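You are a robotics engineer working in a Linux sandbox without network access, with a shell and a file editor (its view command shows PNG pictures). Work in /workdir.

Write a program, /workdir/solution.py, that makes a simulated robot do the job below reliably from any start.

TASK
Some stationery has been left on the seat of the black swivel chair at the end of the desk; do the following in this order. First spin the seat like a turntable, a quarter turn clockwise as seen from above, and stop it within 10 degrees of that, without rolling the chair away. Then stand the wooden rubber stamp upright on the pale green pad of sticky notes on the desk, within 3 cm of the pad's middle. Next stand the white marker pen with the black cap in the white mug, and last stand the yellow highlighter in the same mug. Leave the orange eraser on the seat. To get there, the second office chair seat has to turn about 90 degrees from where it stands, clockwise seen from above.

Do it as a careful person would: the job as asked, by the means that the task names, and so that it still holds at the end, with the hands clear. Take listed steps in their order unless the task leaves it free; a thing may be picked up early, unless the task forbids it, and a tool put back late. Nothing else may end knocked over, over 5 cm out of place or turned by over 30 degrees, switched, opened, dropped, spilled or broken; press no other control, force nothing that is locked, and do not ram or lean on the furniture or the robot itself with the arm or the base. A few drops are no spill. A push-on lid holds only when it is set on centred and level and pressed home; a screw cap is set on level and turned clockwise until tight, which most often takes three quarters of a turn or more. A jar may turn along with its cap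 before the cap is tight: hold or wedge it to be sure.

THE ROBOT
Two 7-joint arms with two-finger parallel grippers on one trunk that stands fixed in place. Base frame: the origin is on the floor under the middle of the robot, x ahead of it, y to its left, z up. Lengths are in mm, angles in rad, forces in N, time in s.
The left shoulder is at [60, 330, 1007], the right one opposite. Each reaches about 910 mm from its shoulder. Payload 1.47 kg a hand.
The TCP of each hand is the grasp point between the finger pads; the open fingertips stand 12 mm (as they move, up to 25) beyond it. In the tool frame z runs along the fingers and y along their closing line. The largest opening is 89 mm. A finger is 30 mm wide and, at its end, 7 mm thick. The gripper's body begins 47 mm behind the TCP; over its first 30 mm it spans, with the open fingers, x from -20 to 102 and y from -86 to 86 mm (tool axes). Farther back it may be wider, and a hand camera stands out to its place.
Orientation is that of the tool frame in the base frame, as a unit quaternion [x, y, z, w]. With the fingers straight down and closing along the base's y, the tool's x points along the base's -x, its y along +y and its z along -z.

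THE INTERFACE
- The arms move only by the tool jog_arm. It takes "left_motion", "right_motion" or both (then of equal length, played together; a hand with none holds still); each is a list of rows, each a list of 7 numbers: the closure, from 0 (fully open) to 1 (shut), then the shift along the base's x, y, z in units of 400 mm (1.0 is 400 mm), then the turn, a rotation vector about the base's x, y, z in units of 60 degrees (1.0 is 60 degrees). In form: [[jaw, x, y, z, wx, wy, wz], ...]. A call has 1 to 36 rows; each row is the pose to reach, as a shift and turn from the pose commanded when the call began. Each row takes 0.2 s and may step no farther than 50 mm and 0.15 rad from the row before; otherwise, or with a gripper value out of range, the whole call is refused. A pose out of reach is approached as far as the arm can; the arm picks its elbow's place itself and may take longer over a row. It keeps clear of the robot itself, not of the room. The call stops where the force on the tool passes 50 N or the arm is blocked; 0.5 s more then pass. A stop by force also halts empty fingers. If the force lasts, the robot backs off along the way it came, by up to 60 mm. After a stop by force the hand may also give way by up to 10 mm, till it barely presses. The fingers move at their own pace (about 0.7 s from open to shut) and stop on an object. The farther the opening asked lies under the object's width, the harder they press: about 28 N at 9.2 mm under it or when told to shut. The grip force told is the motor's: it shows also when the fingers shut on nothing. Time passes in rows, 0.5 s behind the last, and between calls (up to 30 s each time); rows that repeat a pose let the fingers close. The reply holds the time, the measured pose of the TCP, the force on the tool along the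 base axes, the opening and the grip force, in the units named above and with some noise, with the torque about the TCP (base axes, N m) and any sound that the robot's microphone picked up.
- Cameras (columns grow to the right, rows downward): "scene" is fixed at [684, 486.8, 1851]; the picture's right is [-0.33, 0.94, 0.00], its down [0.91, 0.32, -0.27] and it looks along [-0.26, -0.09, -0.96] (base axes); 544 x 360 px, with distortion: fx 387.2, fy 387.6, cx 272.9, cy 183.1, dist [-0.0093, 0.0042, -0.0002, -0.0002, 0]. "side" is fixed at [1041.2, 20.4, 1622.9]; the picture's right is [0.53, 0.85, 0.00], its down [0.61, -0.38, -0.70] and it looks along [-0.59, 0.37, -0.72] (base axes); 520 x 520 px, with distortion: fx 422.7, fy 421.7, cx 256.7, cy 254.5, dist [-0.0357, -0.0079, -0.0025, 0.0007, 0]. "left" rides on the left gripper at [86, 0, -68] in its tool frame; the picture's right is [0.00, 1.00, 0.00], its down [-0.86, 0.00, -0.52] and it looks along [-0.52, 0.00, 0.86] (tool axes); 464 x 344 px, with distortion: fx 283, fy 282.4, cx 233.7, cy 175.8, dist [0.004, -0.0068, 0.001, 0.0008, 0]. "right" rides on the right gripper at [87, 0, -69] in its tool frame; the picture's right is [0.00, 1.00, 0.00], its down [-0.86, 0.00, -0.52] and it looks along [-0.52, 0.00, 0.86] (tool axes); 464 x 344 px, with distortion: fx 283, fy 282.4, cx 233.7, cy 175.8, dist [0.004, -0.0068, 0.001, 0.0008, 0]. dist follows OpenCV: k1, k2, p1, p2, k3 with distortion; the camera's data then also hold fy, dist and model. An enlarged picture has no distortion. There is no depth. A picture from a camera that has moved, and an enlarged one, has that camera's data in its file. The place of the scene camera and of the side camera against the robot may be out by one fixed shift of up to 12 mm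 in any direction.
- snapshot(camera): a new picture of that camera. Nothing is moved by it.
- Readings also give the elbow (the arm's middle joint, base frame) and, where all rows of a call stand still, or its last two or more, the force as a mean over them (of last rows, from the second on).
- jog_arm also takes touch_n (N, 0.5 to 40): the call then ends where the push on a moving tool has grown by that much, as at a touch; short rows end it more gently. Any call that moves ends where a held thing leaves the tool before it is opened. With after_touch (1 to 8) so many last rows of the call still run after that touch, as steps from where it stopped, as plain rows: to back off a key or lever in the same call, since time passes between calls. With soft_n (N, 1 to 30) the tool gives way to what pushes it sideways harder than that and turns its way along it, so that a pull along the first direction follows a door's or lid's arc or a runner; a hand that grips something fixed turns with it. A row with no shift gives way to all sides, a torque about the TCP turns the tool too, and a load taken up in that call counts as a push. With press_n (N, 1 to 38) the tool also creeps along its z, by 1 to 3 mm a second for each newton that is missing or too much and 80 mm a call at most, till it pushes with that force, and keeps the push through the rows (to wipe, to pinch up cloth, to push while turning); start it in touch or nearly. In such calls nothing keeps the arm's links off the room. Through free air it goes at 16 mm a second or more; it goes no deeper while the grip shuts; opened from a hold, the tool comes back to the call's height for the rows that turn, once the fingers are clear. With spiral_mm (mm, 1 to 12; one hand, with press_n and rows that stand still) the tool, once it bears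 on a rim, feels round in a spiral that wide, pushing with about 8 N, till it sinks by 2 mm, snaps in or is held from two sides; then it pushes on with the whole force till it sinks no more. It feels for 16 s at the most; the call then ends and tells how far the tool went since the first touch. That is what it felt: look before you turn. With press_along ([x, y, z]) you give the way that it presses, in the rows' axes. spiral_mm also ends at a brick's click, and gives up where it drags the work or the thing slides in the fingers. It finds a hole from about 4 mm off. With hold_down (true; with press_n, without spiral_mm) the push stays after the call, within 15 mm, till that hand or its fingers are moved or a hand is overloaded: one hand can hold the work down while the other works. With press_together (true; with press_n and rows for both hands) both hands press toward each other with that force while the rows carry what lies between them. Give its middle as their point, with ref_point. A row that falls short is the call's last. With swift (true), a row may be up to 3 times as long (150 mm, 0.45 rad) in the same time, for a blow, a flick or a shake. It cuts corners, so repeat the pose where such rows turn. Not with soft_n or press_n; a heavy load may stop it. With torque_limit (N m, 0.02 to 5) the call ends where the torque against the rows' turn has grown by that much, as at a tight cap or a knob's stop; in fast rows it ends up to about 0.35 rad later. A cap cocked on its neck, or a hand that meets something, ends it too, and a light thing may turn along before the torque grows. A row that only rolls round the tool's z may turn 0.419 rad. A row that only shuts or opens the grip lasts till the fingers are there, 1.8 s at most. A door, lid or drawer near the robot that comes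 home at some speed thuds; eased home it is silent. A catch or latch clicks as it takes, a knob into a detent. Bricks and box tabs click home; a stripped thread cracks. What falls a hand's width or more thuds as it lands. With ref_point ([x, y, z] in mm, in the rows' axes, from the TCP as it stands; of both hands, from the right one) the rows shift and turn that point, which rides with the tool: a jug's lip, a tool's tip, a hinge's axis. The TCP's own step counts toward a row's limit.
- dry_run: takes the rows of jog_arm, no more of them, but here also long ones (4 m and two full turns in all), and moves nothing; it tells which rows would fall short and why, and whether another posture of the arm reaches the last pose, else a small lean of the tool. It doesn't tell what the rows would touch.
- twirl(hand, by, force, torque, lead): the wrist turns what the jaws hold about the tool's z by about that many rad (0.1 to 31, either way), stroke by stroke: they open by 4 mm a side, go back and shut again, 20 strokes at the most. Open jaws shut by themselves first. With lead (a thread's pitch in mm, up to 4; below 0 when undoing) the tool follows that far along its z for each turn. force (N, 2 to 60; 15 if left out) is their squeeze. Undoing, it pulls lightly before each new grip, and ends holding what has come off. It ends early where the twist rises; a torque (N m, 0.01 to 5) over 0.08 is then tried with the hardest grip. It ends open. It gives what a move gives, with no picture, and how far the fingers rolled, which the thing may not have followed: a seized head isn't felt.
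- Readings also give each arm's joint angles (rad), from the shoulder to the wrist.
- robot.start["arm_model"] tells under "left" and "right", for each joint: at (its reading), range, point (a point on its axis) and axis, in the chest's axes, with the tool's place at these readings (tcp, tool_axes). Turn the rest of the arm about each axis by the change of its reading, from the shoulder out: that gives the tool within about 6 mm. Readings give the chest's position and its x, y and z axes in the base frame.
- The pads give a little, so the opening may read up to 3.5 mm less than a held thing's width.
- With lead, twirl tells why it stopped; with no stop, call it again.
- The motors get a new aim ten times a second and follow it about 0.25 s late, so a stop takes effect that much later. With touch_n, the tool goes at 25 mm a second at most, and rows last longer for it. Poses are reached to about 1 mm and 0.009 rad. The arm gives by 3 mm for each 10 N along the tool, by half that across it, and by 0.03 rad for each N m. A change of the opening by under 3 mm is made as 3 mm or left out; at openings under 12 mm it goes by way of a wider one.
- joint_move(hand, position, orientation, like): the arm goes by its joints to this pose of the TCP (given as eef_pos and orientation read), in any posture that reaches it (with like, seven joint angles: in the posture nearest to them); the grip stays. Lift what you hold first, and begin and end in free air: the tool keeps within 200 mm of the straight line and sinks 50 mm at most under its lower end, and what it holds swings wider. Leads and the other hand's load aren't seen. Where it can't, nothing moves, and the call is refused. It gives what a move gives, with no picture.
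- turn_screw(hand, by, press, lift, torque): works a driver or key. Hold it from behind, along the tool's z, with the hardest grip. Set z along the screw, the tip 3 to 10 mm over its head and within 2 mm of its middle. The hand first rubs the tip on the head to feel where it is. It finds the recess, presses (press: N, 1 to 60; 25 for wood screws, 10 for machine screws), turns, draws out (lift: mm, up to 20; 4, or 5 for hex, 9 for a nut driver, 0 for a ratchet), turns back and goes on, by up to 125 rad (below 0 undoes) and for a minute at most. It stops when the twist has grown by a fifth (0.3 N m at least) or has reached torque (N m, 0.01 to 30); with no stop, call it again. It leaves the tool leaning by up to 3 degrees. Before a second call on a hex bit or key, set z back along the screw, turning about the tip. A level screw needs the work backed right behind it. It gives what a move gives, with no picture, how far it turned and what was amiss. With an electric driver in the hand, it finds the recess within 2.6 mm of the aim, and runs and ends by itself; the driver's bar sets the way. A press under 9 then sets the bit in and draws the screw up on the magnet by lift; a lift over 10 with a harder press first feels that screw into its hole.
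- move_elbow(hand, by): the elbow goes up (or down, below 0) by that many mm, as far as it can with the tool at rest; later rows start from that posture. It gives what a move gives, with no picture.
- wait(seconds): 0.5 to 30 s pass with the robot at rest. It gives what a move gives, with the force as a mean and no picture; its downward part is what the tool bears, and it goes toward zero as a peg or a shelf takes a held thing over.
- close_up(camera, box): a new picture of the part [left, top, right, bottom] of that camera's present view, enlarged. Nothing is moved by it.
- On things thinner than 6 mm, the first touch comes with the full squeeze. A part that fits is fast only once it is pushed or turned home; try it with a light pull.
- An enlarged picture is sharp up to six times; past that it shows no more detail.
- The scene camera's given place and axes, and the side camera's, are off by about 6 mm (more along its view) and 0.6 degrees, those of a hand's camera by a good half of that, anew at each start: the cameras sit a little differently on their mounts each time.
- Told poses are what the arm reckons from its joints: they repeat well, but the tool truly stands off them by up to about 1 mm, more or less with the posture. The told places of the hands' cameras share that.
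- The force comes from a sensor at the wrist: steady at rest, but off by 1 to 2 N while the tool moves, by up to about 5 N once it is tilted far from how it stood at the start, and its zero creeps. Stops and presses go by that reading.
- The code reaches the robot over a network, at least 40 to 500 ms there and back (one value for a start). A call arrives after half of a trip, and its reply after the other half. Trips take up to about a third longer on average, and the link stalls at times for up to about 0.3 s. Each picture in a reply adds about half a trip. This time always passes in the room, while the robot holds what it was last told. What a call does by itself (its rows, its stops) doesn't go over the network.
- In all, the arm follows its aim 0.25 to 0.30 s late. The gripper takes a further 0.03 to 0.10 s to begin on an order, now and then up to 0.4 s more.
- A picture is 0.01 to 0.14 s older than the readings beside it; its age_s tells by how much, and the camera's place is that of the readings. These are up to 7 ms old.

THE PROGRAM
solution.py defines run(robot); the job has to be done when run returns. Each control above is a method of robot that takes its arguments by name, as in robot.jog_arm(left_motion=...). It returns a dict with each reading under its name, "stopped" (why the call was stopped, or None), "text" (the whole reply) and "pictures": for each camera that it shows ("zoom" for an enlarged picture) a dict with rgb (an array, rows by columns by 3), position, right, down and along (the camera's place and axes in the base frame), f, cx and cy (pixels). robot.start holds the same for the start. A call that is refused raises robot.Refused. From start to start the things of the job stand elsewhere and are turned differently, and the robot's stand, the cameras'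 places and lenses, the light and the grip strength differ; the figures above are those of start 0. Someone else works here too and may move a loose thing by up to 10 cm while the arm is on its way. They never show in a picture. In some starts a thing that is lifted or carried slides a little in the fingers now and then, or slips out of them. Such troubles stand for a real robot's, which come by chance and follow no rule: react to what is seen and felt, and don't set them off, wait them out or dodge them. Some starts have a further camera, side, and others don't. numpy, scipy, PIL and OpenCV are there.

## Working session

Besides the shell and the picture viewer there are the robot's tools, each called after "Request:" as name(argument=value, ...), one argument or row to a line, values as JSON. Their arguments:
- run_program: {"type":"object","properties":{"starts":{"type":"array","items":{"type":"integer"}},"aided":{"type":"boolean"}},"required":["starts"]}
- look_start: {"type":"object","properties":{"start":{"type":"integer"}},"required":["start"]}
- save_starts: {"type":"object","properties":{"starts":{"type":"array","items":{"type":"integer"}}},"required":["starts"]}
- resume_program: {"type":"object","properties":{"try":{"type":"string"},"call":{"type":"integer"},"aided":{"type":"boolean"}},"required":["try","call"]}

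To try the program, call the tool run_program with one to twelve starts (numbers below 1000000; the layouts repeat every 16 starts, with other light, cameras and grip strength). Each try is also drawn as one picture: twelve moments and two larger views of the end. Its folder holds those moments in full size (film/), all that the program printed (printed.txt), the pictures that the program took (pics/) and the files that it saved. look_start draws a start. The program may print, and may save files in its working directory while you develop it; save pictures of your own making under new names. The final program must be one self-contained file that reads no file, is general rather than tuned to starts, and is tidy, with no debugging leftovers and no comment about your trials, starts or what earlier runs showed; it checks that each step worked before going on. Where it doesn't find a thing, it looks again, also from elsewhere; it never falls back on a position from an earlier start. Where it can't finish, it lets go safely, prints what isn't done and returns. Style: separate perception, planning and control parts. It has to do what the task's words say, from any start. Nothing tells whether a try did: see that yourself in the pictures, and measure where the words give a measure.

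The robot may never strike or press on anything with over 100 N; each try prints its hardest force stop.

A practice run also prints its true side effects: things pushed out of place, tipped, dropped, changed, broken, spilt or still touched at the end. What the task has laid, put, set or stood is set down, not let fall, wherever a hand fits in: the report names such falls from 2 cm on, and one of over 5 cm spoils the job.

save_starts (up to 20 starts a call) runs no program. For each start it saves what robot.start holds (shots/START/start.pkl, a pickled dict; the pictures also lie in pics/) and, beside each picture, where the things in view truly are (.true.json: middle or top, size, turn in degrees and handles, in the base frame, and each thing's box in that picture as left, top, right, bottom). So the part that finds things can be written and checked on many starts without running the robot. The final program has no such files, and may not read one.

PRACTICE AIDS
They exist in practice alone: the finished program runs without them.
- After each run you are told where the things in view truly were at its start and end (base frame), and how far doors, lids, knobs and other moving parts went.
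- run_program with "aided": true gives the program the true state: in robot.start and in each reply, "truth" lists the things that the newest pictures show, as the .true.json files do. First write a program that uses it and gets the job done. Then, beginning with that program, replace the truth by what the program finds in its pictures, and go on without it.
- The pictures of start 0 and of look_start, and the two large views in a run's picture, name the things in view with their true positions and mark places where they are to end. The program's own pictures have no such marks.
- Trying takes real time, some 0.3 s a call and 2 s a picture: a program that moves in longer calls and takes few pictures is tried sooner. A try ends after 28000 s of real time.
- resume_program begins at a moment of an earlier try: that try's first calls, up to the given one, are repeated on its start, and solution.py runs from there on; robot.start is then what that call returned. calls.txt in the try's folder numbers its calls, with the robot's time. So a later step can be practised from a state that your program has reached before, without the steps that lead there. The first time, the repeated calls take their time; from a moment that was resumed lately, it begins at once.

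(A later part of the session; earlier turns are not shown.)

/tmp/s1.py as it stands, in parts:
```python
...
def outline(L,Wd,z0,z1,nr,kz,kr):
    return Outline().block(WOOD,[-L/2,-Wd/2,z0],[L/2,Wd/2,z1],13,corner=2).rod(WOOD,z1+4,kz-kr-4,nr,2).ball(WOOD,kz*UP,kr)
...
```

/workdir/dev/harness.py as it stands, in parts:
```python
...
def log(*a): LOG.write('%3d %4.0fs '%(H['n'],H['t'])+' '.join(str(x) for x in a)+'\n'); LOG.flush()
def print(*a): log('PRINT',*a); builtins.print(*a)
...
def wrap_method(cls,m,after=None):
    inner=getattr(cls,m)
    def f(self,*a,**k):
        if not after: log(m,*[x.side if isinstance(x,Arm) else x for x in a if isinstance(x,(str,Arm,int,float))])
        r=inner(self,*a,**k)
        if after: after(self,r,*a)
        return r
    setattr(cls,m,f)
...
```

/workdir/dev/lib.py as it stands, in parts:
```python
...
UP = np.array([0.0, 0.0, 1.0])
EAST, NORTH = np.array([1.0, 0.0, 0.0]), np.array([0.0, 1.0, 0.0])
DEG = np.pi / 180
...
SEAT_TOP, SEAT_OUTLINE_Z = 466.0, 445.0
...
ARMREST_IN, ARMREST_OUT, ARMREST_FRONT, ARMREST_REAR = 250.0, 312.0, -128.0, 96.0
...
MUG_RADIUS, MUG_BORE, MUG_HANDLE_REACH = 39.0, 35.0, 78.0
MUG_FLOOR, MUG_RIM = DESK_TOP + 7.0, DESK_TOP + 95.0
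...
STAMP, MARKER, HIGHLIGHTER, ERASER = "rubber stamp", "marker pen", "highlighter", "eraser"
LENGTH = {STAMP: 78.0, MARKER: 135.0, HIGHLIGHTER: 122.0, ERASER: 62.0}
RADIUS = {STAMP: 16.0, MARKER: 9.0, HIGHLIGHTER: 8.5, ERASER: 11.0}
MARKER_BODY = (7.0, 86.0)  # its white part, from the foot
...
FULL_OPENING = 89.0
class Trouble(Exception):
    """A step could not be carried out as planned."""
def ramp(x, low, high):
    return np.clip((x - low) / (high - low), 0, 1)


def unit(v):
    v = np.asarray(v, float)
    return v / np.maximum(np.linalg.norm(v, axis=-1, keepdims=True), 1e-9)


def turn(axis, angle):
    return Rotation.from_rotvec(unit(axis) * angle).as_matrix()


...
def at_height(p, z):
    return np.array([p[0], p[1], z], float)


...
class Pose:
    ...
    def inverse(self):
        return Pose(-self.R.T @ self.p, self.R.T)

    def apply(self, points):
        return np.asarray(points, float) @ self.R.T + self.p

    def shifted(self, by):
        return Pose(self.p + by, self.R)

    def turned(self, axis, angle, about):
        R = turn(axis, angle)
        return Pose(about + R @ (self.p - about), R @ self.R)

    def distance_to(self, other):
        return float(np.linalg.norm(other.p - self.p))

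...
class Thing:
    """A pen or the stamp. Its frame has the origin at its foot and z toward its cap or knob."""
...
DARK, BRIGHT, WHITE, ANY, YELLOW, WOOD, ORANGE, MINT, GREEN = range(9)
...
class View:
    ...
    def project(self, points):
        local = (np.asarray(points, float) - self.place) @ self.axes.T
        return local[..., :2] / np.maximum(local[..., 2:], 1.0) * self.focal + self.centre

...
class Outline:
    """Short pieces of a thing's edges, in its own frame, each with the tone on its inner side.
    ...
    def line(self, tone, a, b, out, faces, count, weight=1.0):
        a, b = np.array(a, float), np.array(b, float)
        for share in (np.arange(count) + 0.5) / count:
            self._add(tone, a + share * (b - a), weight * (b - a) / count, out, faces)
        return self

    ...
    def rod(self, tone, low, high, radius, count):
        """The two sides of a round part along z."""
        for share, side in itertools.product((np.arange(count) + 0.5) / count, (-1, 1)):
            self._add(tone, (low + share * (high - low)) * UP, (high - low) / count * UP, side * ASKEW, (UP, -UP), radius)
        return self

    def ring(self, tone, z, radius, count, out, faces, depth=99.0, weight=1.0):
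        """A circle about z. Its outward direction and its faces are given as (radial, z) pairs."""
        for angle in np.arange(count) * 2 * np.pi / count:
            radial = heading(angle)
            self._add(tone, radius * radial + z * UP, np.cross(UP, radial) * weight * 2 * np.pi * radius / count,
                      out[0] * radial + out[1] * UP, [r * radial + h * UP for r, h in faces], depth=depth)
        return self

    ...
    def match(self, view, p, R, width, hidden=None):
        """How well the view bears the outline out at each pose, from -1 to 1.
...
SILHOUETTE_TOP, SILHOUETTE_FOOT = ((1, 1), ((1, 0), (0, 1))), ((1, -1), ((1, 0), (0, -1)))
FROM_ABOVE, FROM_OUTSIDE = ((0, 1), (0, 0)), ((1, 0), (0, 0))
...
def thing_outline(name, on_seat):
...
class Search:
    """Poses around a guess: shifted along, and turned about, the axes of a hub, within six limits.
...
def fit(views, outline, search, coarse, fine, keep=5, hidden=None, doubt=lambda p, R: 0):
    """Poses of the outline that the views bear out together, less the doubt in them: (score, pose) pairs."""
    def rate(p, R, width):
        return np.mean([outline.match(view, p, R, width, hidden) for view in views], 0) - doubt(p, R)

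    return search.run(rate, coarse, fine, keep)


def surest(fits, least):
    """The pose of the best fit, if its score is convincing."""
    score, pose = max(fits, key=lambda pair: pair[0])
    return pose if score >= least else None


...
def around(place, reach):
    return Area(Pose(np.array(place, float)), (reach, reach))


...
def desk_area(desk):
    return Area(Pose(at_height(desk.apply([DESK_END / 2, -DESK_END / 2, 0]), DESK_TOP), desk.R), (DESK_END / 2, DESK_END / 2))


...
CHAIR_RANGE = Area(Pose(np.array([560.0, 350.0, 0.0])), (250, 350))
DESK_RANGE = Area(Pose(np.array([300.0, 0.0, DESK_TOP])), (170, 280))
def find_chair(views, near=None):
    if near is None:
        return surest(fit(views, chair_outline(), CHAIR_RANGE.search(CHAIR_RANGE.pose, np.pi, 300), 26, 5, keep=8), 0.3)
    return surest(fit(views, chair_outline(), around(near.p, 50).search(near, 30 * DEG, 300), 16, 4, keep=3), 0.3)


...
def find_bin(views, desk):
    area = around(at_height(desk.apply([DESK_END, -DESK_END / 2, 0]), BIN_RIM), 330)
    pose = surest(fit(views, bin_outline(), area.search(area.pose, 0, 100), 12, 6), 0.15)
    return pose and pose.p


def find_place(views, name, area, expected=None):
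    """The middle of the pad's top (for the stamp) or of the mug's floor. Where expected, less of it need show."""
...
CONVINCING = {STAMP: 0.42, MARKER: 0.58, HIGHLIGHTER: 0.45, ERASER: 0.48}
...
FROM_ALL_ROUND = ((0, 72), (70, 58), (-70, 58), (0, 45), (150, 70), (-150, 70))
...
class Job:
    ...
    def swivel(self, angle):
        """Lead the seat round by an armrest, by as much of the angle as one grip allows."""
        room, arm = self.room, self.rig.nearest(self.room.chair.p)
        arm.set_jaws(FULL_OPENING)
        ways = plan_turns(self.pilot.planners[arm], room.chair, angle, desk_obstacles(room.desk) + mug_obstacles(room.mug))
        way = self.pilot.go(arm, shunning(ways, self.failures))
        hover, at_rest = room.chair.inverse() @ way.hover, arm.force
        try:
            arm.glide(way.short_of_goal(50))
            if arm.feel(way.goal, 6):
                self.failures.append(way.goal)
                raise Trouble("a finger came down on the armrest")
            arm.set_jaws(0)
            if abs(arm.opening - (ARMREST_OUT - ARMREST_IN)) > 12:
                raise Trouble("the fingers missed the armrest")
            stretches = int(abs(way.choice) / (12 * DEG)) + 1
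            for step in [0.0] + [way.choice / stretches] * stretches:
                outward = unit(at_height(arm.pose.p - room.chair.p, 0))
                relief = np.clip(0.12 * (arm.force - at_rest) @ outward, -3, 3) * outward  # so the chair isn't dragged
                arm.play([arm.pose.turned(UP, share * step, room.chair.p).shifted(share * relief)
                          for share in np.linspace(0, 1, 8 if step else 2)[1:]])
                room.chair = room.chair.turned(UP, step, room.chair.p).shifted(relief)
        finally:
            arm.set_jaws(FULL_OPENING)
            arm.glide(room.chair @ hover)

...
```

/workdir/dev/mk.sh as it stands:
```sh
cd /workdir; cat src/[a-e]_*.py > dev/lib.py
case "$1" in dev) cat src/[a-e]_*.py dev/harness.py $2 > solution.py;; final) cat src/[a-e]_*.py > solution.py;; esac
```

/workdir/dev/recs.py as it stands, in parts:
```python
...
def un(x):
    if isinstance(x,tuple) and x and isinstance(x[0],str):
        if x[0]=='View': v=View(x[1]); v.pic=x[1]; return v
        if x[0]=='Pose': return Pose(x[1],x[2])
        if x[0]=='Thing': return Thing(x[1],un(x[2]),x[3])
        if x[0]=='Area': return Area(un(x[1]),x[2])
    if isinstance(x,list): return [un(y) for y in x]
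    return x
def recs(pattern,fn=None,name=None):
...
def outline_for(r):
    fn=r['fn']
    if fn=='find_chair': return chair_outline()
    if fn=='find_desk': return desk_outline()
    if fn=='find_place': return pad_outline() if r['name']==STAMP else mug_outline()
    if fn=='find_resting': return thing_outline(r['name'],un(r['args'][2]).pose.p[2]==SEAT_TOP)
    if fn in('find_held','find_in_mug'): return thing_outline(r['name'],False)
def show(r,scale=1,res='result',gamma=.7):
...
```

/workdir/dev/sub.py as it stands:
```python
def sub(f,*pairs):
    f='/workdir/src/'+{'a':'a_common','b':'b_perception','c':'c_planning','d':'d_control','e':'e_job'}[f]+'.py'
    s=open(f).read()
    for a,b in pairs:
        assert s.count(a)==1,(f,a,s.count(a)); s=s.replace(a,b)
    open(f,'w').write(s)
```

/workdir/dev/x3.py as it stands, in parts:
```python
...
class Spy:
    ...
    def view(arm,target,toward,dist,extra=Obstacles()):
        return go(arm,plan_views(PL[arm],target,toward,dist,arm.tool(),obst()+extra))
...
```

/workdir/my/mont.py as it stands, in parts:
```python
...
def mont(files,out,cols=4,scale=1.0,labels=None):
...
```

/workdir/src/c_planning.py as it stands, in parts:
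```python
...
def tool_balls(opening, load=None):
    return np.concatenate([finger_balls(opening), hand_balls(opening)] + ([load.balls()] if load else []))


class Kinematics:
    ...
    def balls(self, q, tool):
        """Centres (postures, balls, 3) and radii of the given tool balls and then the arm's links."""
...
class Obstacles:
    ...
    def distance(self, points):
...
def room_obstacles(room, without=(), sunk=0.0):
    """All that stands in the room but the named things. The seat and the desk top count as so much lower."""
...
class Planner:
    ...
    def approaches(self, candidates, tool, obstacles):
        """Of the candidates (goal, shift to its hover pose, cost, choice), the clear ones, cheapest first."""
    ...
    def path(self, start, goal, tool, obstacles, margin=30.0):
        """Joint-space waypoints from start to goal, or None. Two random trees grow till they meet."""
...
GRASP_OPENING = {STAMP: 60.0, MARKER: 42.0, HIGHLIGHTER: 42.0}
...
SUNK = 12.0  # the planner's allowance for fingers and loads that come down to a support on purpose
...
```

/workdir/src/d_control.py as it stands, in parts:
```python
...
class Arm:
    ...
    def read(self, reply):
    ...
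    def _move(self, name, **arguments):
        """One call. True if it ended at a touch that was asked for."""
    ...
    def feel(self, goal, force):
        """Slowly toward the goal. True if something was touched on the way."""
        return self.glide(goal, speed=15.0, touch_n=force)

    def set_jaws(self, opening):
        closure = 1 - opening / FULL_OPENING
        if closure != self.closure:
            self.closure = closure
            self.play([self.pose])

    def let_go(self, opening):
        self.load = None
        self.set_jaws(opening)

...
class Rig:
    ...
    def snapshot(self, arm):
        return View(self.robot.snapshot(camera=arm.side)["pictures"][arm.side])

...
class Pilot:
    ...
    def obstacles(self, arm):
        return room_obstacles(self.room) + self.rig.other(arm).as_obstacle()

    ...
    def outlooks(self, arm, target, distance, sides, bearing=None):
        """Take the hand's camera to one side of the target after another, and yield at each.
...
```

View /tmp/a.png

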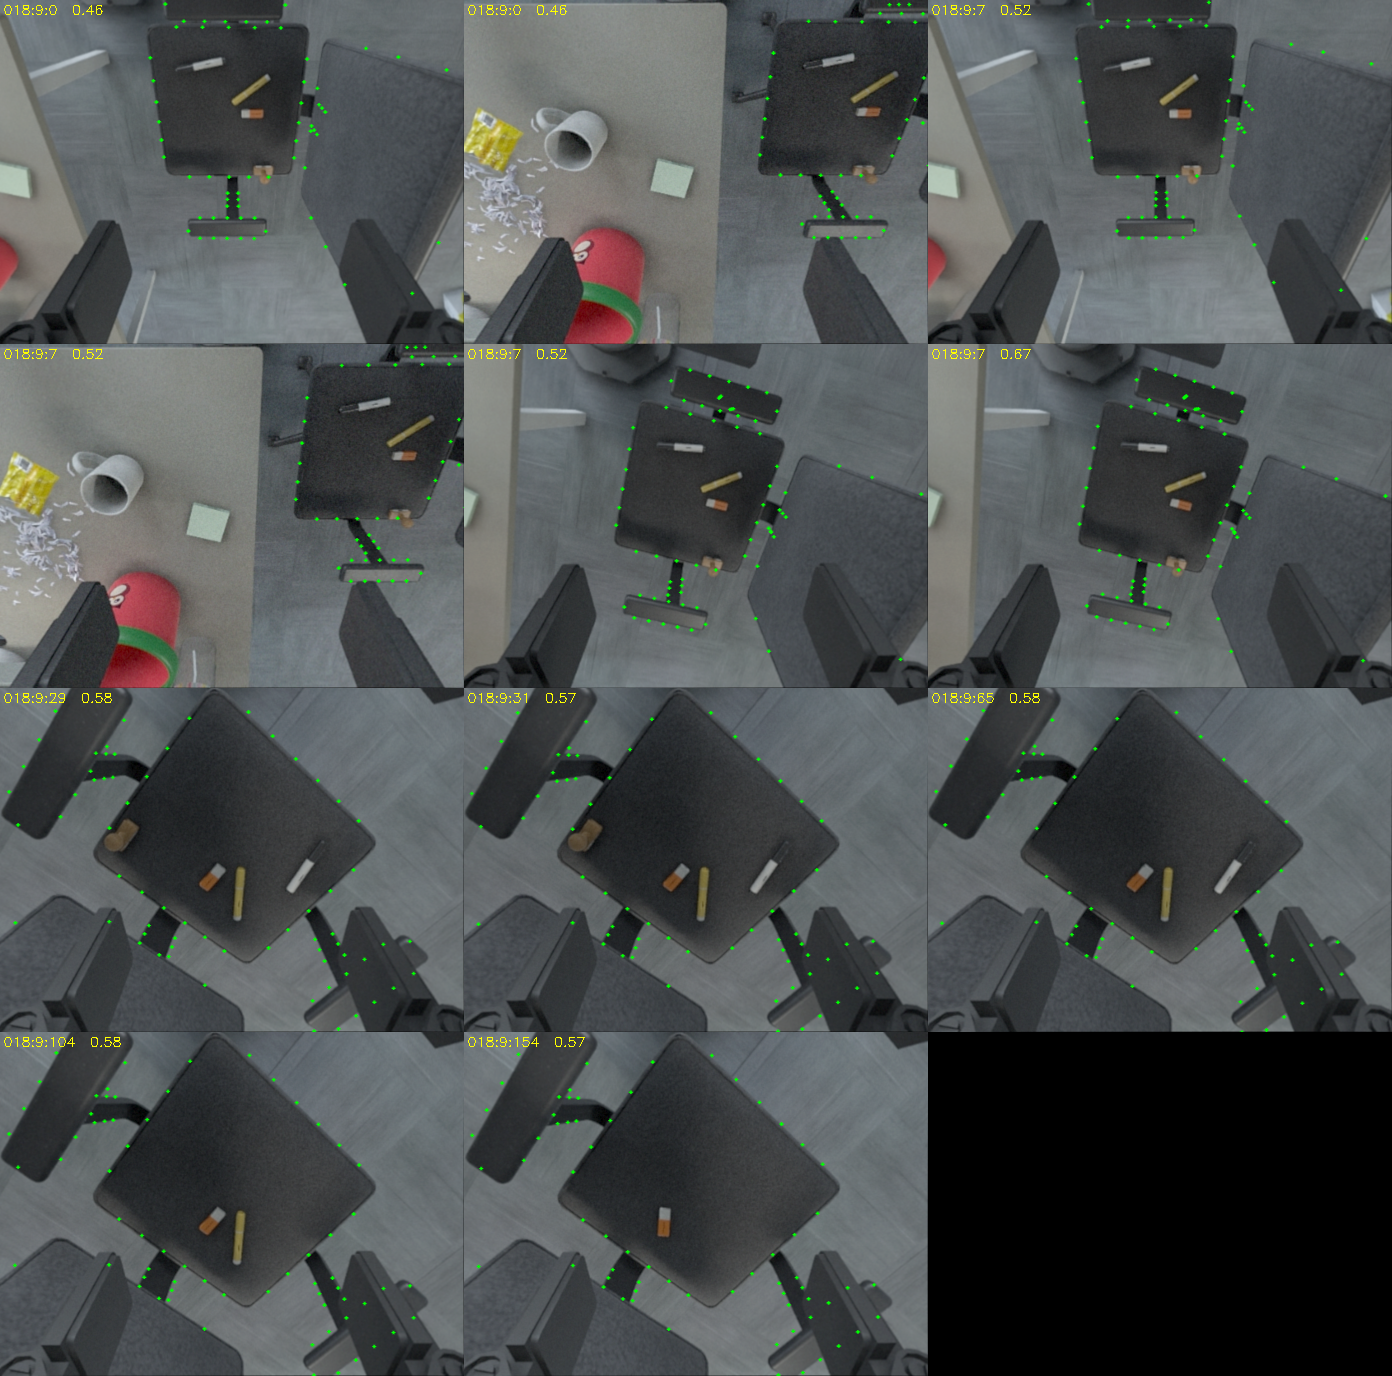

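```bash
cd /workdir; grep -H "in_mug" runs/01[78]*/log.txt | sed 's/runs.//; s/.log.txt//' | cut -c1-130; grep -H -B3 "has been moved" runs/018_start1[05]/log.txt | cut -c1-170
```

```text
017_start0:104  182s    in_mug marker pen 0.79 [-3.9 -4.4 -1.8] tilt 75 true 76
017_start0:141  250s    in_mug highlighter 0.69 [  6.2 -12.4   1.4] tilt 82 true 69
017_start0:147  261s    in_mug marker pen 0.67 [ 2.4 -0.5 -1.3] tilt 77 true 76
017_start13:108  195s    in_mug marker pen 0.82 [ 1.   1.  -1.9] tilt 75 true 75
017_start13:262  478s    in_mug highlighter 0.64 [ 3.8 -2.7  1.8] tilt 69 true 62
017_start13:268  488s    in_mug marker pen 0.73 [-25.5  16.8  -3. ] tilt 71 true 75
017_start2: 99  200s    in_mug marker pen 0.76 [-29.9   4.4  -4.3] tilt 71 true 77
017_start2:137  279s    in_mug highlighter 0.71 [ 8.5 -9.3 -9.9] tilt 57 true 105
017_start2:146  299s    in_mug marker pen 0.75 [ 0.5  0.9 -6.2] tilt 61 true 72
017_start4:103  187s    in_mug marker pen 0.77 [ 2.5 -2.9 -2.3] tilt 73 true 75
017_start4:136  246s    in_mug highlighter 0.67 [ 14.4 -13.8   0.3] tilt 81 true 73
017_start4:143  260s    in_mug marker pen 0.67 [-10.    7.7  -7.6] tilt 62 true 74
018_start1:102  216s    in_mug marker pen 0.76 [ 8.3 -2.7 -2.3] tilt 74 true 77
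018_start1:137  289s    in_mug highlighter 0.70 [13.7 -4.1  1.5] tilt 71 true 71
018_start1:144  304s    in_mug marker pen 0.79 [-0.7 -6.4 -1.5] tilt 76 true 78
018_start10:103  183s    in_mug marker pen 0.66 [-11.7  13.6  -2.6] tilt 73 true 77
018_start10:192  346s    in_mug highlighter 0.65 [ 6.7  2.1 -7.3] tilt 56 true 111
018_start10:200  360s    in_mug marker pen 0.70 [-5.1 17.8 -3.3] tilt 71 true 76
018_start11:102  183s    in_mug marker pen 0.72 [-1.3  2.6 -2.7] tilt 72 true 74
018_start11:138  247s    in_mug highlighter 0.72 [ 2.7 -8.3  2.9] tilt 79 true 63
018_start11:146  262s    in_mug marker pen 0.71 [-7.6 21.  -3.8] tilt 69 true 75
018_start12:102  178s    in_mug marker pen 0.75 [ 1.7 -7.5 -2.2] tilt 71 true 72
018_start12:140  246s    in_mug highlighter 0.70 [  5.9 -13.3   3.2] tilt 73 true 59
018_start12:147  260s    in_mug marker pen 0.83 [-33.8   4.2  -1.9] tilt 75 true 74
018_start14:100  184s    in_mug marker pen 0.71 [-2.2 -3.3 -1.7] tilt 75 true 76
018_start14:137  259s    in_mug highlighter 0.75 [ -0.8 -16.5   2.3] tilt 82 true 66
018_start14:148  282s    in_mug marker pen 0.70 [-32.   12.1  -1.9] tilt 75 true 75
018_start15:112  187s    in_mug marker pen 0.68 [-22.1  11.   -3.5] tilt 70 true 74
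018_start15:185  318s    in_mug highlighter 0.60 [  6.7 -11.8  -0.2] tilt 86 true 81
018_start15:193  333s    in_mug marker pen 0.66 [-8.2 18.5 -3.6] tilt 70 true 74
018_start5:117  221s    in_mug marker pen 0.85 [-31.1  12.4  -2.7] tilt 72 true 76
018_start6:102  178s    in_mug marker pen 0.69 [-14.5   6.4  -3.6] tilt 70 true 74
018_start6:179  314s    in_mug highlighter 0.55 [-4.  -0.5 -2.1] tilt 72 true 74
018_start6:185  323s    in_mug marker pen 0.65 [ 2.7 -0.6 -0.1] tilt 82 true 74
018_start7:187  300s    in_mug marker pen 0.73 [-0.6 -1.3 -1.7] tilt 75 true 76
018_start7:224  366s    in_mug highlighter 0.66 [ 2.4 -5.7 -0.1] tilt 79 true 71
018_start7:233  380s    in_mug marker pen 0.61 [ 0.  13.3 -2.2] tilt 74 true 75
018_start8:109  180s    in_mug marker pen 0.76 [ 1.1 -7.7 -2.6] tilt 73 true 76
018_start8:146  241s    in_mug highlighter 0.70 [  8.9 -16.1   2.9] tilt 79 true 69
018_start8:154  254s    in_mug marker pen 0.66 [-17.3  24.2  -3. ] tilt 72 true 76
018_start9:101  181s    in_mug marker pen 0.75 [ 5.8 -4.4 -1.6] tilt 76 true 76
018_start9:141  255s    in_mug highlighter 0.75 [  4.3 -17.6   4.5] tilt 77 true 71
018_start9:149  271s    in_mug marker pen 0.66 [ 5.3 -0.8 -1.8] tilt 75 true 75
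runs/018_start10/log.txt-149  272s    resting highlighter 0.78 [-2.9 -1.4 -0.5] tilt 0 true 0
runs/018_start10/log.txt-149  272s   way Grasp(by_foot=True, slant=80, closing=0.0, roll=0.0) cost 0.9
runs/018_start10/log.txt-152  275s    resting highlighter 0.29 None truth [343.0, -325.0, 758.0]
runs/018_start10/log.txt:153  277s PRINT Trying again: the highlighter has been moved
--
runs/018_start15/log.txt-145  252s    resting highlighter 0.75 [-1.7 -3.6 -0.5] tilt 0 true 0
runs/018_start15/log.txt-145  252s   way Grasp(by_foot=True, slant=70, closing=0.3141592653589793, roll=0.0) cost 3.7
runs/018_start15/log.txt-148  256s    resting highlighter 0.40 None truth [507.0, 4.0, 759.0]
runs/018_start15/log.txt:149  258s PRINT Trying again: the highlighter has been moved
```

```bash
cd /workdir; cat > dev/t22.py <<'E'
import sys; sys.path.insert(0,'dev')
from recs import *
ims=[];L=[]
for r in list(recs('01[78]*','find_in_mug'))[int(sys.argv[1]):int(sys.argv[2])]:
    v=un(r['args'])[0][0]; im=show(r,1.3)[0]
    c=v.project(r['args'][2]+50*UP)*1.3*464/v.size[0]
    x,y=np.clip(c.astype(int)-130,0,[im.shape[1]-260,im.shape[0]-260])
    ims.append(im[y:y+260,x:x+260]); L.append('%s %s %.2f'%(r['id'][4:],r['name'][:4],r['score']))
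mont(ims,'/tmp/a.png',5,1.0,L)
E
python3 dev/t22.py 0 25
```

```text
(no output)
```

View /tmp/a.png

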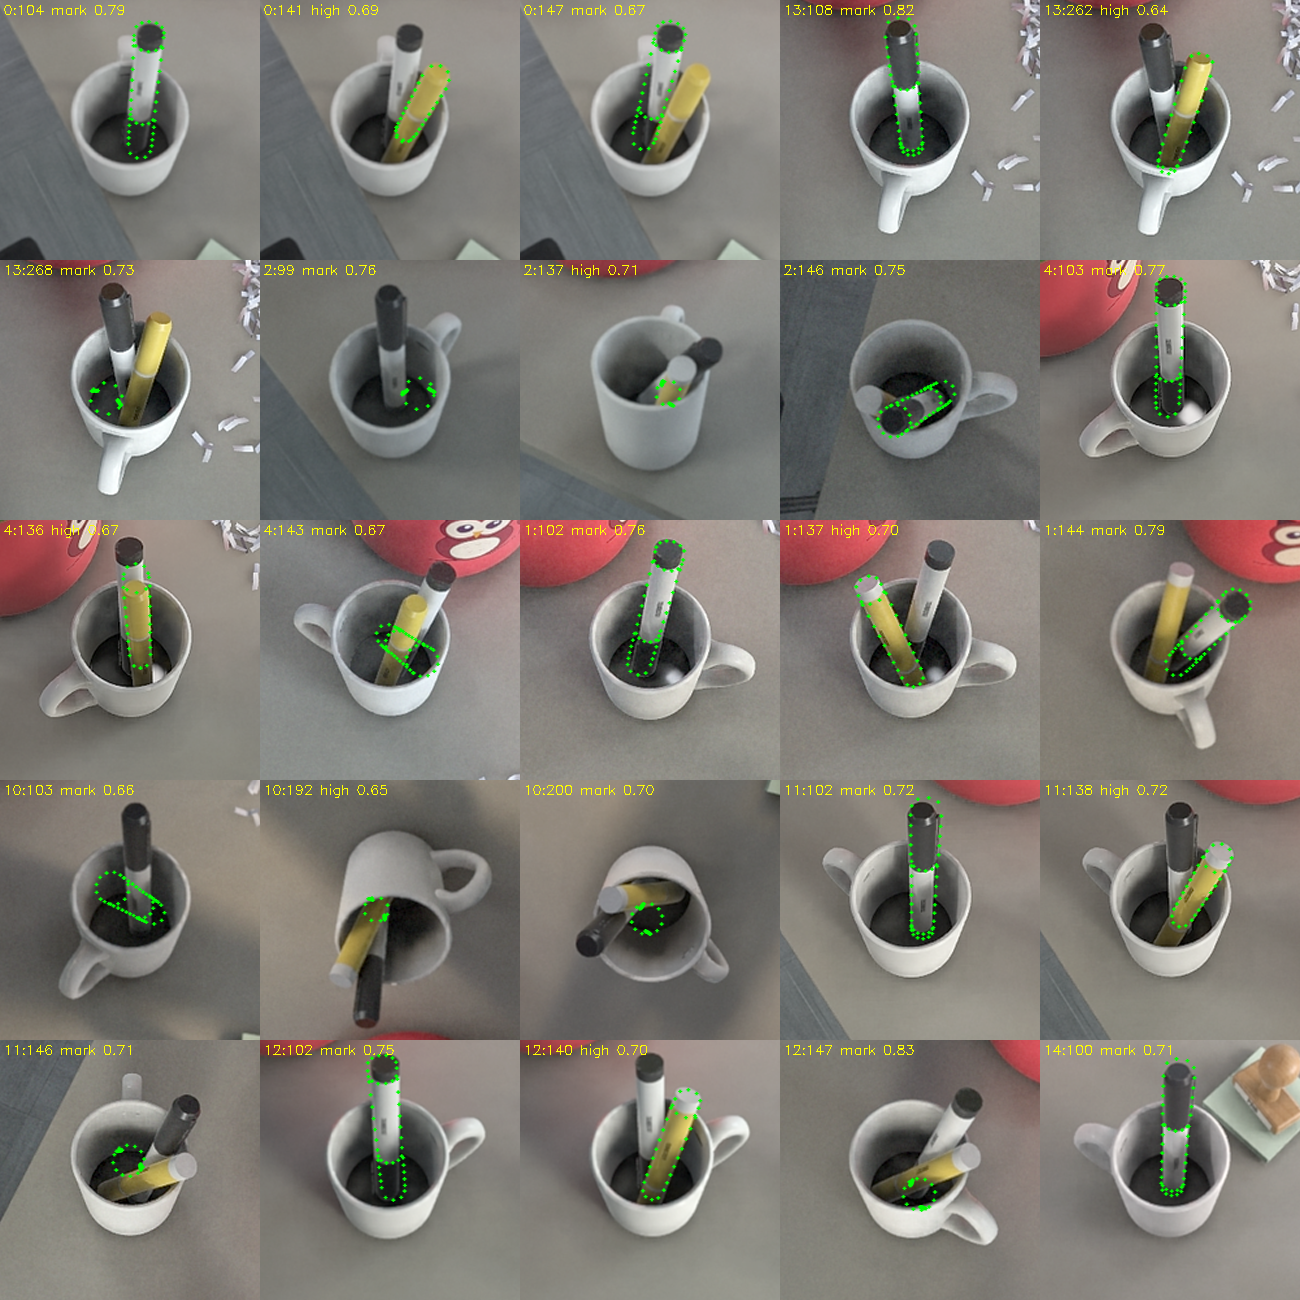

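```bash
cd /workdir; cat > dev/mugb.py <<'E'
import sys; sys.path.insert(0,'dev')
from recs import *
import lib
def cases():
    out=[]
    for d in ('01[78]*',):
        R=list(recs(d))
        for i,r in enumerate(R):
            if r['fn']=='find_in_mug':
                out.append((r['id'],r['args'][0],r['name'],r['args'][2],r['T'][r['name']],r))
                first=not any(q['fn']=='find_in_mug' and q['id'].split(':')[:2]==r['id'].split(':')[:2] for q in R[:i])
                if first: out.append((r['id'],r['args'][0],HIGHLIGHTER,r['args'][2],None,r))
            if r['fn']=='find_place' and r['name']==MARKER and r['n']<12 and r['result'] is not None:
                out.append((r['id'],r['args'][0],MARKER,r['result'],None,r))
    return out
def run(f,show_=False):
    res={}
    for id,views,name,mug,t,r in CASES:
        sc,pose=f(un(views),name,mug)
        if t is None: res.setdefault((name,'neg'),[]).append((sc,id))
        else:
            m=Thing(name,pose).middle-t['centre']
            res.setdefault((name,'pos'),[]).append((sc,id,np.linalg.norm(m[:2]),pose))
    for k,v in sorted(res.items()):
        v.sort(key=lambda x:x[0])
        print(k,' '.join('%.2f'%x[0]+('(%d)'%x[2] if len(x)>2 else '') for x in v))
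    return res
CASES=cases()
def make(outline,fs=(0.5,0.1,0.6),keep=4):
    def f(views,name,mug):
        length, play = LENGTH[name], MUG_BORE - RADIUS[name] + 6
        def by_wall(view, points):
            depth = np.maximum(MUG_RIM - points[..., 2:], 0)
            crossing = points + (view.place - points) * depth / (view.place[2] - points[..., 2:])
            return (depth[..., 0] > 0) & (np.linalg.norm((crossing - mug)[..., :2], axis=-1) > MUG_BORE - 3)
        ray=unit(mug+60*UP-views[0].place)
        def doubt(p, R):
            levels = [p + R[:, :, 2] * (z - p[:, 2:]) / R[:, 2:, 2] for z in (MUG_FLOOR, MUG_RIM)]
            r=np.linalg.norm((np.array(levels) - mug)[..., :2], axis=-1)
            return ramp(r.max(0), play, play + 20)+fs[2]*ramp(np.linalg.norm(np.cross(R[:,:,2],ray),axis=1),fs[0],fs[1])+0.3*ramp(r[1],play-12,0)
        fits = []
        for guess in (Pose(mug), Pose(mug + length * UP, turn(EAST, np.pi))):
            search = Search(guess, Pose(mug), (play, play, 0, 32 * DEG, 32 * DEG, 0), 70)
            fits += fit(views, outline(name), search, 8, 2, keep, by_wall, doubt)
        return max(fits,key=lambda p:p[0])
    return f
def o1(name): return thing_outline(name,False)
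def o2(name,tone=ANY,w=1):
    if name!=MARKER: return thing_outline(name,False)
    length,radius=LENGTH[name],RADIUS[name]; low,high=MARKER_BODY
    return (Outline().rod(tone, low, high, radius, 7).ring(BRIGHT, low, radius, 12, (0, -1), FROM_OUTSIDE, weight=w)
            .ring(BRIGHT, high, radius, 12, (0, 1), FROM_OUTSIDE, weight=w)
            .rod(DARK, 1, low - 1, radius, 1).ring(DARK, 0, radius, 12, *SILHOUETTE_FOOT, depth=low / 2)
            .rod(DARK, high + 2, length - 2, radius + 0.5, 5).ring(DARK, length, radius, 8, *SILHOUETTE_TOP))
if __name__=='__main__':
    for nm,f in (('o1',make(o1)),('o2 any',make(o2)),('o2 white',make(lambda n:o2(n,WHITE,2))),('o2 bright',make(lambda n:o2(n,BRIGHT,2)))):
        print(nm); run(f)
E
time python3 dev/mugb.py
```

```text
o1
('highlighter', 'neg') 0.08 0.08 0.09 0.09 0.10 0.11 0.12 0.12 0.12 0.13 0.13 0.13 0.13 0.14 0.14
('highlighter', 'pos') 0.28(10) 0.54(1) 0.59(24) 0.60(13) 0.60(3) 0.63(12) 0.64(2) 0.64(4) 0.66(18) 0.66(10) 0.68(10) 0.68(21) 0.70(14) 0.71(2)
('marker pen', 'neg') 0.34 0.34 0.35 0.35 0.36 0.36 0.36 0.37 0.38 0.38 0.38 0.39 0.41 0.43 0.45 0.48
('marker pen', 'pos') 0.48(4) 0.56(2) 0.58(22) 0.60(3) 0.61(1) 0.62(2) 0.62(5) 0.63(3) 0.64(3) 0.65(5) 0.65(3) 0.67(0) 0.67(1) 0.67(2) 0.70(2) 0.70(4) 0.70(5) 0.71(4) 0.71(3) 0.71(2) 0.75(6) 0.75(1) 0.76(8) 0.76(7) 0.77(6) 0.77(3) 0.78(6) 0.79(5) 0.82(1)
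o2 any
('highlighter', 'neg') 0.08 0.08 0.09 0.09 0.10 0.11 0.12 0.12 0.12 0.13 0.13 0.13 0.13 0.14 0.14
('highlighter', 'pos') 0.28(10) 0.54(1) 0.59(24) 0.60(13) 0.60(3) 0.63(12) 0.64(2) 0.64(4) 0.66(18) 0.66(10) 0.68(10) 0.68(21) 0.70(14) 0.71(2)
('marker pen', 'neg') 0.32 0.33 0.34 0.34 0.34 0.35 0.35 0.35 0.36 0.36 0.36 0.36 0.39 0.40 0.40 0.41
('marker pen', 'pos') 0.47(30) 0.51(19) 0.54(7) 0.54(6) 0.57(0) 0.57(1) 0.58(9) 0.58(6) 0.60(1) 0.60(17) 0.60(20) 0.62(18) 0.65(7) 0.65(4) 0.66(3) 0.66(3) 0.67(2) 0.67(6) 0.67(1) 0.67(8) 0.68(3) 0.69(4) 0.69(4) 0.70(2) 0.71(3) 0.73(2) 0.76(2) 0.76(6) 0.78(1)
o2 white
('highlighter', 'neg') 0.08 0.08 0.09 0.09 0.10 0.11 0.12 0.12 0.12 0.13 0.13 0.13 0.13 0.14 0.14
('highlighter', 'pos') 0.28(10) 0.54(1) 0.59(24) 0.60(13) 0.60(3) 0.63(12) 0.64(2) 0.64(4) 0.66(18) 0.66(10) 0.68(10) 0.68(21) 0.70(14) 0.71(2)
('marker pen', 'neg') 0.18 0.20 0.23 0.24 0.24 0.24 0.25 0.26 0.26 0.26 0.26 0.26 0.27 0.28 0.29 0.34
('marker pen', 'pos') 0.29(41) 0.36(4) 0.41(15) 0.41(2) 0.41(1) 0.41(2) 0.45(0) 0.48(3) 0.48(6) 0.52(3) 0.58(1) 0.60(1) 0.62(7) 0.62(6) 0.62(3) 0.62(5) 0.63(0) 0.63(3) 0.64(4) 0.65(3) 0.65(2) 0.66(3) 0.66(3) 0.66(3) 0.67(4) 0.69(1) 0.70(6) 0.74(6) 0.76(1)
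o2 bright
('highlighter', 'neg') 0.08 0.08 0.09 0.09 0.10 0.11 0.12 0.12 0.12 0.13 0.13 0.13 0.13 0.14 0.14
('highlighter', 'pos') 0.28(10) 0.54(1) 0.59(24) 0.60(13) 0.60(3) 0.63(12) 0.64(2) 0.64(4) 0.66(18) 0.66(10) 0.68(10) 0.68(21) 0.70(14) 0.71(2)
('marker pen', 'neg') 0.17 0.19 0.22 0.22 0.23 0.25 0.25 0.25 0.26 0.26 0.26 0.26 0.28 0.28 0.29 0.34
('marker pen', 'pos') 0.27(45) 0.31(9) 0.45(1) 0.45(7) 0.46(2) 0.47(9) 0.49(8) 0.51(5) 0.55(1) 0.56(3) 0.56(1) 0.62(3) 0.63(1) 0.65(7) 0.65(7) 0.66(6) 0.66(0) 0.66(8) 0.66(4) 0.67(2) 0.67(3) 0.68(2) 0.68(3) 0.68(3) 0.69(4) 0.71(5) 0.73(1) 0.76(6) 0.79(1)
real	2m34.042s
user	2m17.451s
sys	0m16.700s
```

```bash
cd /workdir; python3 - <<'E'
import sys; sys.path.insert(0,'dev')
from sub import sub
sub('b',
('''def desk_outline():
    """The corner nearest the chair; the top stretches from there along x and against y."""
    return (Outline().line(BRIGHT, [10, 0, 0], [520, 0, 0], NORTH, (UP, 0 * UP), 14)
            .line(BRIGHT, [0, -10, 0], [0, -360, 0], -EAST, (UP, 0 * UP), 10))
''','''def desk_edges():
    """The edges at the corner nearest the chair; the top stretches from there along x and against y."""
    return [Outline().line(BRIGHT, [10, 0, 0], [520, 0, 0], NORTH, (UP, 0 * UP), 14),
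            Outline().line(BRIGHT, [0, -10, 0], [0, -360, 0], -EAST, (UP, 0 * UP), 10)]
'''),
('''def find_desk(views):
    return surest(fit(views, desk_outline(), DESK_RANGE.search(DESK_RANGE.pose, 0.2, 300), 14, 6), 0.4)
''','''def find_desk(view):
    """The desk's corner, if both of its edges show."""
    def scores(p, R, width):
        return np.array([edge.match(view, p, R, width) for edge in desk_edges()])

    fits = DESK_RANGE.search(DESK_RANGE.pose, 0.2, 300).run(lambda p, R, width: [0.6, 0.4] @ scores(p, R, width), 14, 6)
    pose = fits[0][1]
    return surest([(scores(pose.p[None], pose.R[None], 6).min(), pose)], 0.42)
'''),
('''CONVINCING = {STAMP: 0.42, MARKER: 0.58, HIGHLIGHTER: 0.45, ERASER: 0.48}


def find_resting(views, name, area):
    """The thing, if it lies on the area or, for the stamp, stands there."""''',
'''CONVINCING = {STAMP: 0.42, MARKER: 0.58, HIGHLIGHTER: 0.45, ERASER: 0.48}


def find_resting(views, name, area, least=None):
    """The thing, if it lies on the area or, for the stamp, stands there."""'''),
('''    pose = surest(fits, CONVINCING[name])
''','''    pose = surest(fits, least or CONVINCING[name])
'''),
('''        levels = [p + R[:, :, 2] * (z - p[:, 2:]) / R[:, 2:, 2] for z in (MUG_FLOOR, MUG_RIM)]
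        return ramp(np.linalg.norm((np.array(levels) - mug)[..., :2], axis=-1).max(0), play, play + 20)
''','''        at_floor, at_rim = (np.linalg.norm((p + R[:, :, 2] * (z - p[:, 2:]) / R[:, 2:, 2] - mug)[:, :2], axis=1)
                            for z in (MUG_FLOOR, MUG_RIM))
        end_on = ramp(np.linalg.norm(np.cross(R[:, :, 2], unit(mug + 60 * UP - views[0].place)), axis=1), 0.5, 0.1)
        return ramp(np.maximum(at_floor, at_rim), play, play + 20) + 0.3 * ramp(at_rim, play - 12, 0) + 0.6 * end_on
'''),
('''"""A pen that stands on the mug's floor, either way up, and leans within its rim."""''','''"""A pen that stands on the mug's floor, either way up, and leans on its rim."""'''),
('''    pose = surest(fits, 0.2)
''','''    pose = surest(fits, 0.5 if name == MARKER else 0.25)
'''))
sub('c',
('''    def load(self, thing):
        """The thing in the tool frame once the fingers have centred it."""
        settled = thing.pose if thing.upright else thing.pose.turned(UP, self.closing, self.pose(thing).p)
        return Thing(thing.name, self.pose(thing).inverse() @ settled)
''','''    def settled(self, thing):
        """The thing once the fingers have swung it into line."""
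        return thing if thing.upright else replace(thing, pose=thing.pose.turned(UP, self.closing, self.pose(thing).p))

    def load(self, thing):
        return Thing(thing.name, self.pose(thing).inverse() @ self.settled(thing).pose)
'''),
('''    candidates = []
    for grasp, cost in zip(grasps, costs):
        if slant in (None, grasp.slant):
            goal = grasp.pose(thing)
            candidates.append((goal, 120 * unit(UP - goal.R[:, 2]), cost, grasp))
    return planner.approaches(candidates, tool_balls(GRASP_OPENING[name]), room_obstacles(room, {name}, SUNK))
''','''    candidates, obstacles = [], room_obstacles(room, {name}, 2 * SUNK)
    for grasp, cost in zip(grasps, costs):
        if slant in (None, grasp.slant):
            goal = grasp.pose(thing)
            if thing.upright or not grasp.closing or obstacles.gap(grasp.settled(thing).balls()) > 10:
                candidates.append((goal, 120 * unit(UP - goal.R[:, 2]), cost, grasp))
    return planner.approaches(candidates, tool_balls(GRASP_OPENING[name]), room_obstacles(room, {name}, SUNK))
'''),
('''    @staticmethod
    def _signed(beyond):''','''    def gap(self, balls):
        return float((self.distance(balls[..., :3]) - balls[..., 3]).min())

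    @staticmethod
    def _signed(beyond):'''))
sub('e',
('''    def views(self, arm, target, distance):
        for _ in self.pilot.outlooks(arm, target, distance, FROM_ALL_ROUND):
            yield self.rig.snapshot(arm)

    def learn_room(self):
        """Find the desk with what stands on it, and the chair."""
        room, (left, right) = self.room, self.rig.arms
        first = list(self.rig.first_views.values())
        chair, desk = find_chair(first), find_desk(first[1:])
        for view in self.views(right, desk_area(desk or DESK_RANGE.pose).pose.p, 600):
            desk = find_desk([view]) or desk
            if desk:
                room.bin = find_bin([view], desk) if room.bin is None else room.bin
                room.pad = find_place([view], STAMP, desk_area(desk)) if room.pad is None else room.pad
                room.mug = find_place([view], MARKER, desk_area(desk)) if room.mug is None else room.mug
                if room.pad is not None and room.mug is not None:
                    break
        else:
            raise Trouble("the desk with the pad and the mug was not found")
        for view in self.views(left, at_height((chair or CHAIR_RANGE.pose).p, SEAT_TOP + 80), 780):
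            first.append(view)
            chair = find_chair(first)
            if chair and find_chair([view], chair):
                room.chair, room.desk = chair, desk
                return
        raise Trouble("the chair was not found")
''','''    def views(self, arm, target, distance, sides=FROM_ALL_ROUND):
        for _ in self.pilot.outlooks(arm, target, distance, sides):
            yield self.rig.snapshot(arm)

    def survey_desk(self, arm):
        """Find the desk, the pad and the mug, and the bin, which is in the way."""
        room, desk = self.room, find_desk(self.rig.first_views[arm])
        for side in FROM_ALL_ROUND:
            target = desk.apply([200, -200, 0]) if desk else DESK_RANGE.pose.apply([120, -120, 0])
            for view in self.views(arm, target, 600, [side]):
                desk = find_desk(view) or desk
                if desk:
                    room.bin = find_bin([view], desk) if room.bin is None else room.bin
                    room.pad = find_place([view], STAMP, desk_area(desk)) if room.pad is None else room.pad
                    room.mug = find_place([view], MARKER, desk_area(desk)) if room.mug is None else room.mug
                    if room.pad is not None and room.mug is not None:
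                        room.desk = desk
                        return
        raise Trouble("the desk with the pad and the mug was not found")

    def survey_chair(self, arm):
        views = list(self.rig.first_views.values())
        for view in self.views(arm, at_height((find_chair(views) or CHAIR_RANGE.pose).p, SEAT_TOP + 80), 780):
            views.append(view)
            chair = find_chair(views)
            if chair and find_chair([view], chair):
                self.room.chair = chair
                return
        raise Trouble("the chair was not found")
'''),
('''name, around(at_height(thing.middle, thing.support), 40))
''','''name, around(at_height(thing.middle, thing.support), 50), 0.2)
'''),
('''        self.scout.learn_room()
''','''        left, right = self.rig.arms
        self.scout.survey_desk(right)
        self.scout.survey_chair(left)
'''),
('''            if arm.feel(way.goal, 4) and arm.pose.distance_to(way.goal) > 5:
                self.failures.append(way.goal)
''','''            if arm.feel(way.goal, 4) and arm.pose.distance_to(way.goal) > 5:
'''),
('''            if abs(arm.opening - 2 * RADIUS[name]) > 6:
                self.failures.append(way.goal)
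''','''            if abs(arm.opening - 2 * RADIUS[name]) > 6:
'''),
('''            arm.load = way.choice.load(self.room.things.pop(name))
        finally:
''','''            arm.load = way.choice.load(self.room.things.pop(name))
        except Trouble:
            self.failures.append(way.goal)
            raise
        finally:
'''))
E
sed -i "s/    if fn=='find_desk': return desk_outline()/    if fn=='find_desk': o=Outline(); o.pieces=sum([e.pieces for e in desk_edges()],[]); return o/" dev/recs.py
cat > solution.py <<'E'
import numpy as np
def run(robot):
    def show(tag,r): print(tag,r['time'],r['left_eef_pos'],r['left_orientation'],r['left_force'],r['left_wrist_torque'],r['left_opening'],r['stopped'])
    show('start',robot.start)
    def close(ops,**k): return robot.jog_arm(left_motion=[[1-o/89,0,0,0,0,0,0] for o in ops],**k)
    show('soft',close(list(np.arange(86,54,-3.0))+[0,0],soft_n=3))
    show('open',close([89]))
    show('shift',robot.jog_arm(left_motion=[[0,-9/400,0,0,0,0,0]]))
    show('soft',close(list(np.arange(86,54,-3.0))+[0,0],soft_n=3))
    show('open',close([89]))
    show('shift',robot.jog_arm(left_motion=[[0,9/400,0,0,0,0,0]]))
    show('soft fast',close([0,0],soft_n=3))
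    show('open',close([89]))
E
```

```text
(no output)
```

Request:
resume_program(
  try="018_start5",
  call=12,
  aided=true,
)

```text
start 5: the program ran to its end; ended at 45 s after 8 calls; force stops 1, the hardest at 50 N; side effects: none; picture: runs/019_start5/film.png
truly, at the start (base frame, mm): second office chair seat middle [500.0, 550.0, 591.0], turned to 90.0 degrees (shut 0.0, open 90.0); rubber stamp middle [668.0, 436.0, 505.0], turned -90.0 degrees; sticky notes middle [389.0, -74.0, 755.0], turned -6.0 degrees; marker pen middle [384.0, 581.0, 475.0], turned -25.0 degrees; mug middle [569.0, -73.0, 797.0], turned -67.0 degrees; highlighter middle [622.0, 375.0, 474.0], turned -88.0 degrees
truly, at the end (base frame, mm): second office chair seat middle [500.0, 550.0, 591.0], turned to 90.2 degrees (shut 0.0, open 90.0); rubber stamp middle [668.0, 437.0, 505.0], turned -90.0 degrees; sticky notes middle [389.0, -74.0, 755.0], turned -6.0 degrees; marker pen middle [384.0, 580.0, 475.0], turned -25.0 degrees; mug middle [569.0, -73.0, 797.0], turned -67.0 degrees; highlighter middle [623.0, 375.0, 474.0], turned -88.0 degrees; eraser middle [500.0, 510.0, 472.0], turned -90.0 degrees
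truly, parts that move: second office chair seat turns from 0 (shut) to 90 (open) degrees: 90 at the start, 90 to 90.2 on the way, 90.2 at the end
start 30.6 [223.5, 508.7, 656.4] [0.707, 0.7, -0.074, 0.07] [0.0, 0.0, 0.4] [0.01, 0.01, 0.01] 88.7 None
soft 34.0 [220.4, 509.2, 657.5] [0.704, 0.702, -0.075, 0.074] [0.8, -1.7, 1.6] [-0.02, -0.4, 0.18] 60.1 None
open 35.2 [221.2, 509.8, 657.5] [0.707, 0.7, -0.073, 0.07] [-0.1, -0.2, 0.1] [0.04, 0.0, 0.0] 88.7 None
shift 36.2 [212.1, 509.0, 657.6] [0.707, 0.7, -0.072, 0.071] [-0.2, 0.1, 0.4] [0.0, -0.02, 0.0] 88.7 None
soft 39.6 [219.9, 509.0, 661.0] [0.703, 0.703, -0.07, 0.079] [6.5, -2.7, 7.7] [-0.3, -1.08, 0.28] 60.1 None
open 40.8 [218.3, 508.0, 660.0] [0.707, 0.7, -0.07, 0.075] [0.1, -0.1, 0.2] [0.03, 0.02, 0.0] 88.7 None
shift 41.8 [227.6, 507.6, 659.6] [0.706, 0.701, -0.071, 0.075] [0.0, 0.2, 0.0] [-0.03, 0.0, 0.0] 88.7 None
soft fast 43.0 [220.3, 508.6, 662.3] [0.702, 0.704, -0.074, 0.071] [1.7, 0.4, 3.2] [-0.08, 1.42, -0.22] 60.1 stopped in row 1 (left hand): the force on the tool passed its limit at 50 N (the readings are from after the stop); the commanded pose is now the measured one
open 44.5 [220.4, 508.9, 662.3] [0.702, 0.704, -0.074, 0.071] [-0.2, 0.0, 0.2] [0.01, -0.02, 0.01] 88.3 None
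```

```bash
cd /workdir; python3 - <<'E'
import sys; sys.path.insert(0,'dev')
from sub import sub
sub('d',
('''    def let_go(self, opening):''','''    def clamp(self, width):
        """Shut the fingers slowly on something fixed, while the hand gives way till it is centred on it."""
        self.closure = 1.0
        openings = [*np.arange(self.opening - 3, width - 8, -3).tolist(), 0, 0]
        self._move("jog_arm", soft_n=3, **{f"{self.side}_motion": [[1 - each / FULL_OPENING] + 6 * [0] for each in openings]})

    def let_go(self, opening):'''))
sub('e',
('''            arm.set_jaws(0)
            if abs(arm.opening - (ARMREST_OUT - ARMREST_IN)) > 12:
                raise Trouble("the fingers missed the armrest")
''','''            arm.clamp(ARMREST_OUT - ARMREST_IN)
            if abs(arm.opening - (ARMREST_OUT - ARMREST_IN)) > 12:
                raise Trouble("the fingers missed the armrest")
            sideways = room.chair.R[:, 0]
            room.chair = room.chair.shifted((arm.pose.p - way.goal.p) @ sideways * sideways)
'''))
E
cat >> dev/harness.py <<'E'
wrap_method(Arm,'clamp',lambda s,r,o: log('  clamp',s.opening,s.force))
E
sh dev/mk.sh dev; python3 -c "import ast;ast.parse(open('solution.py').read())"; grep -n "room.chair is None" -A2 src/c_planning.py
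```

```text
184:    if room.chair is None or room.desk is None:
185-        return Obstacles([box([200, -2000, 0], [2000, 2000, BACK_HEAD[2] + 50])])
186-    obstacles = chair_obstacles(room.chair, sunk) + desk_obstacles(room.desk, sunk)
```

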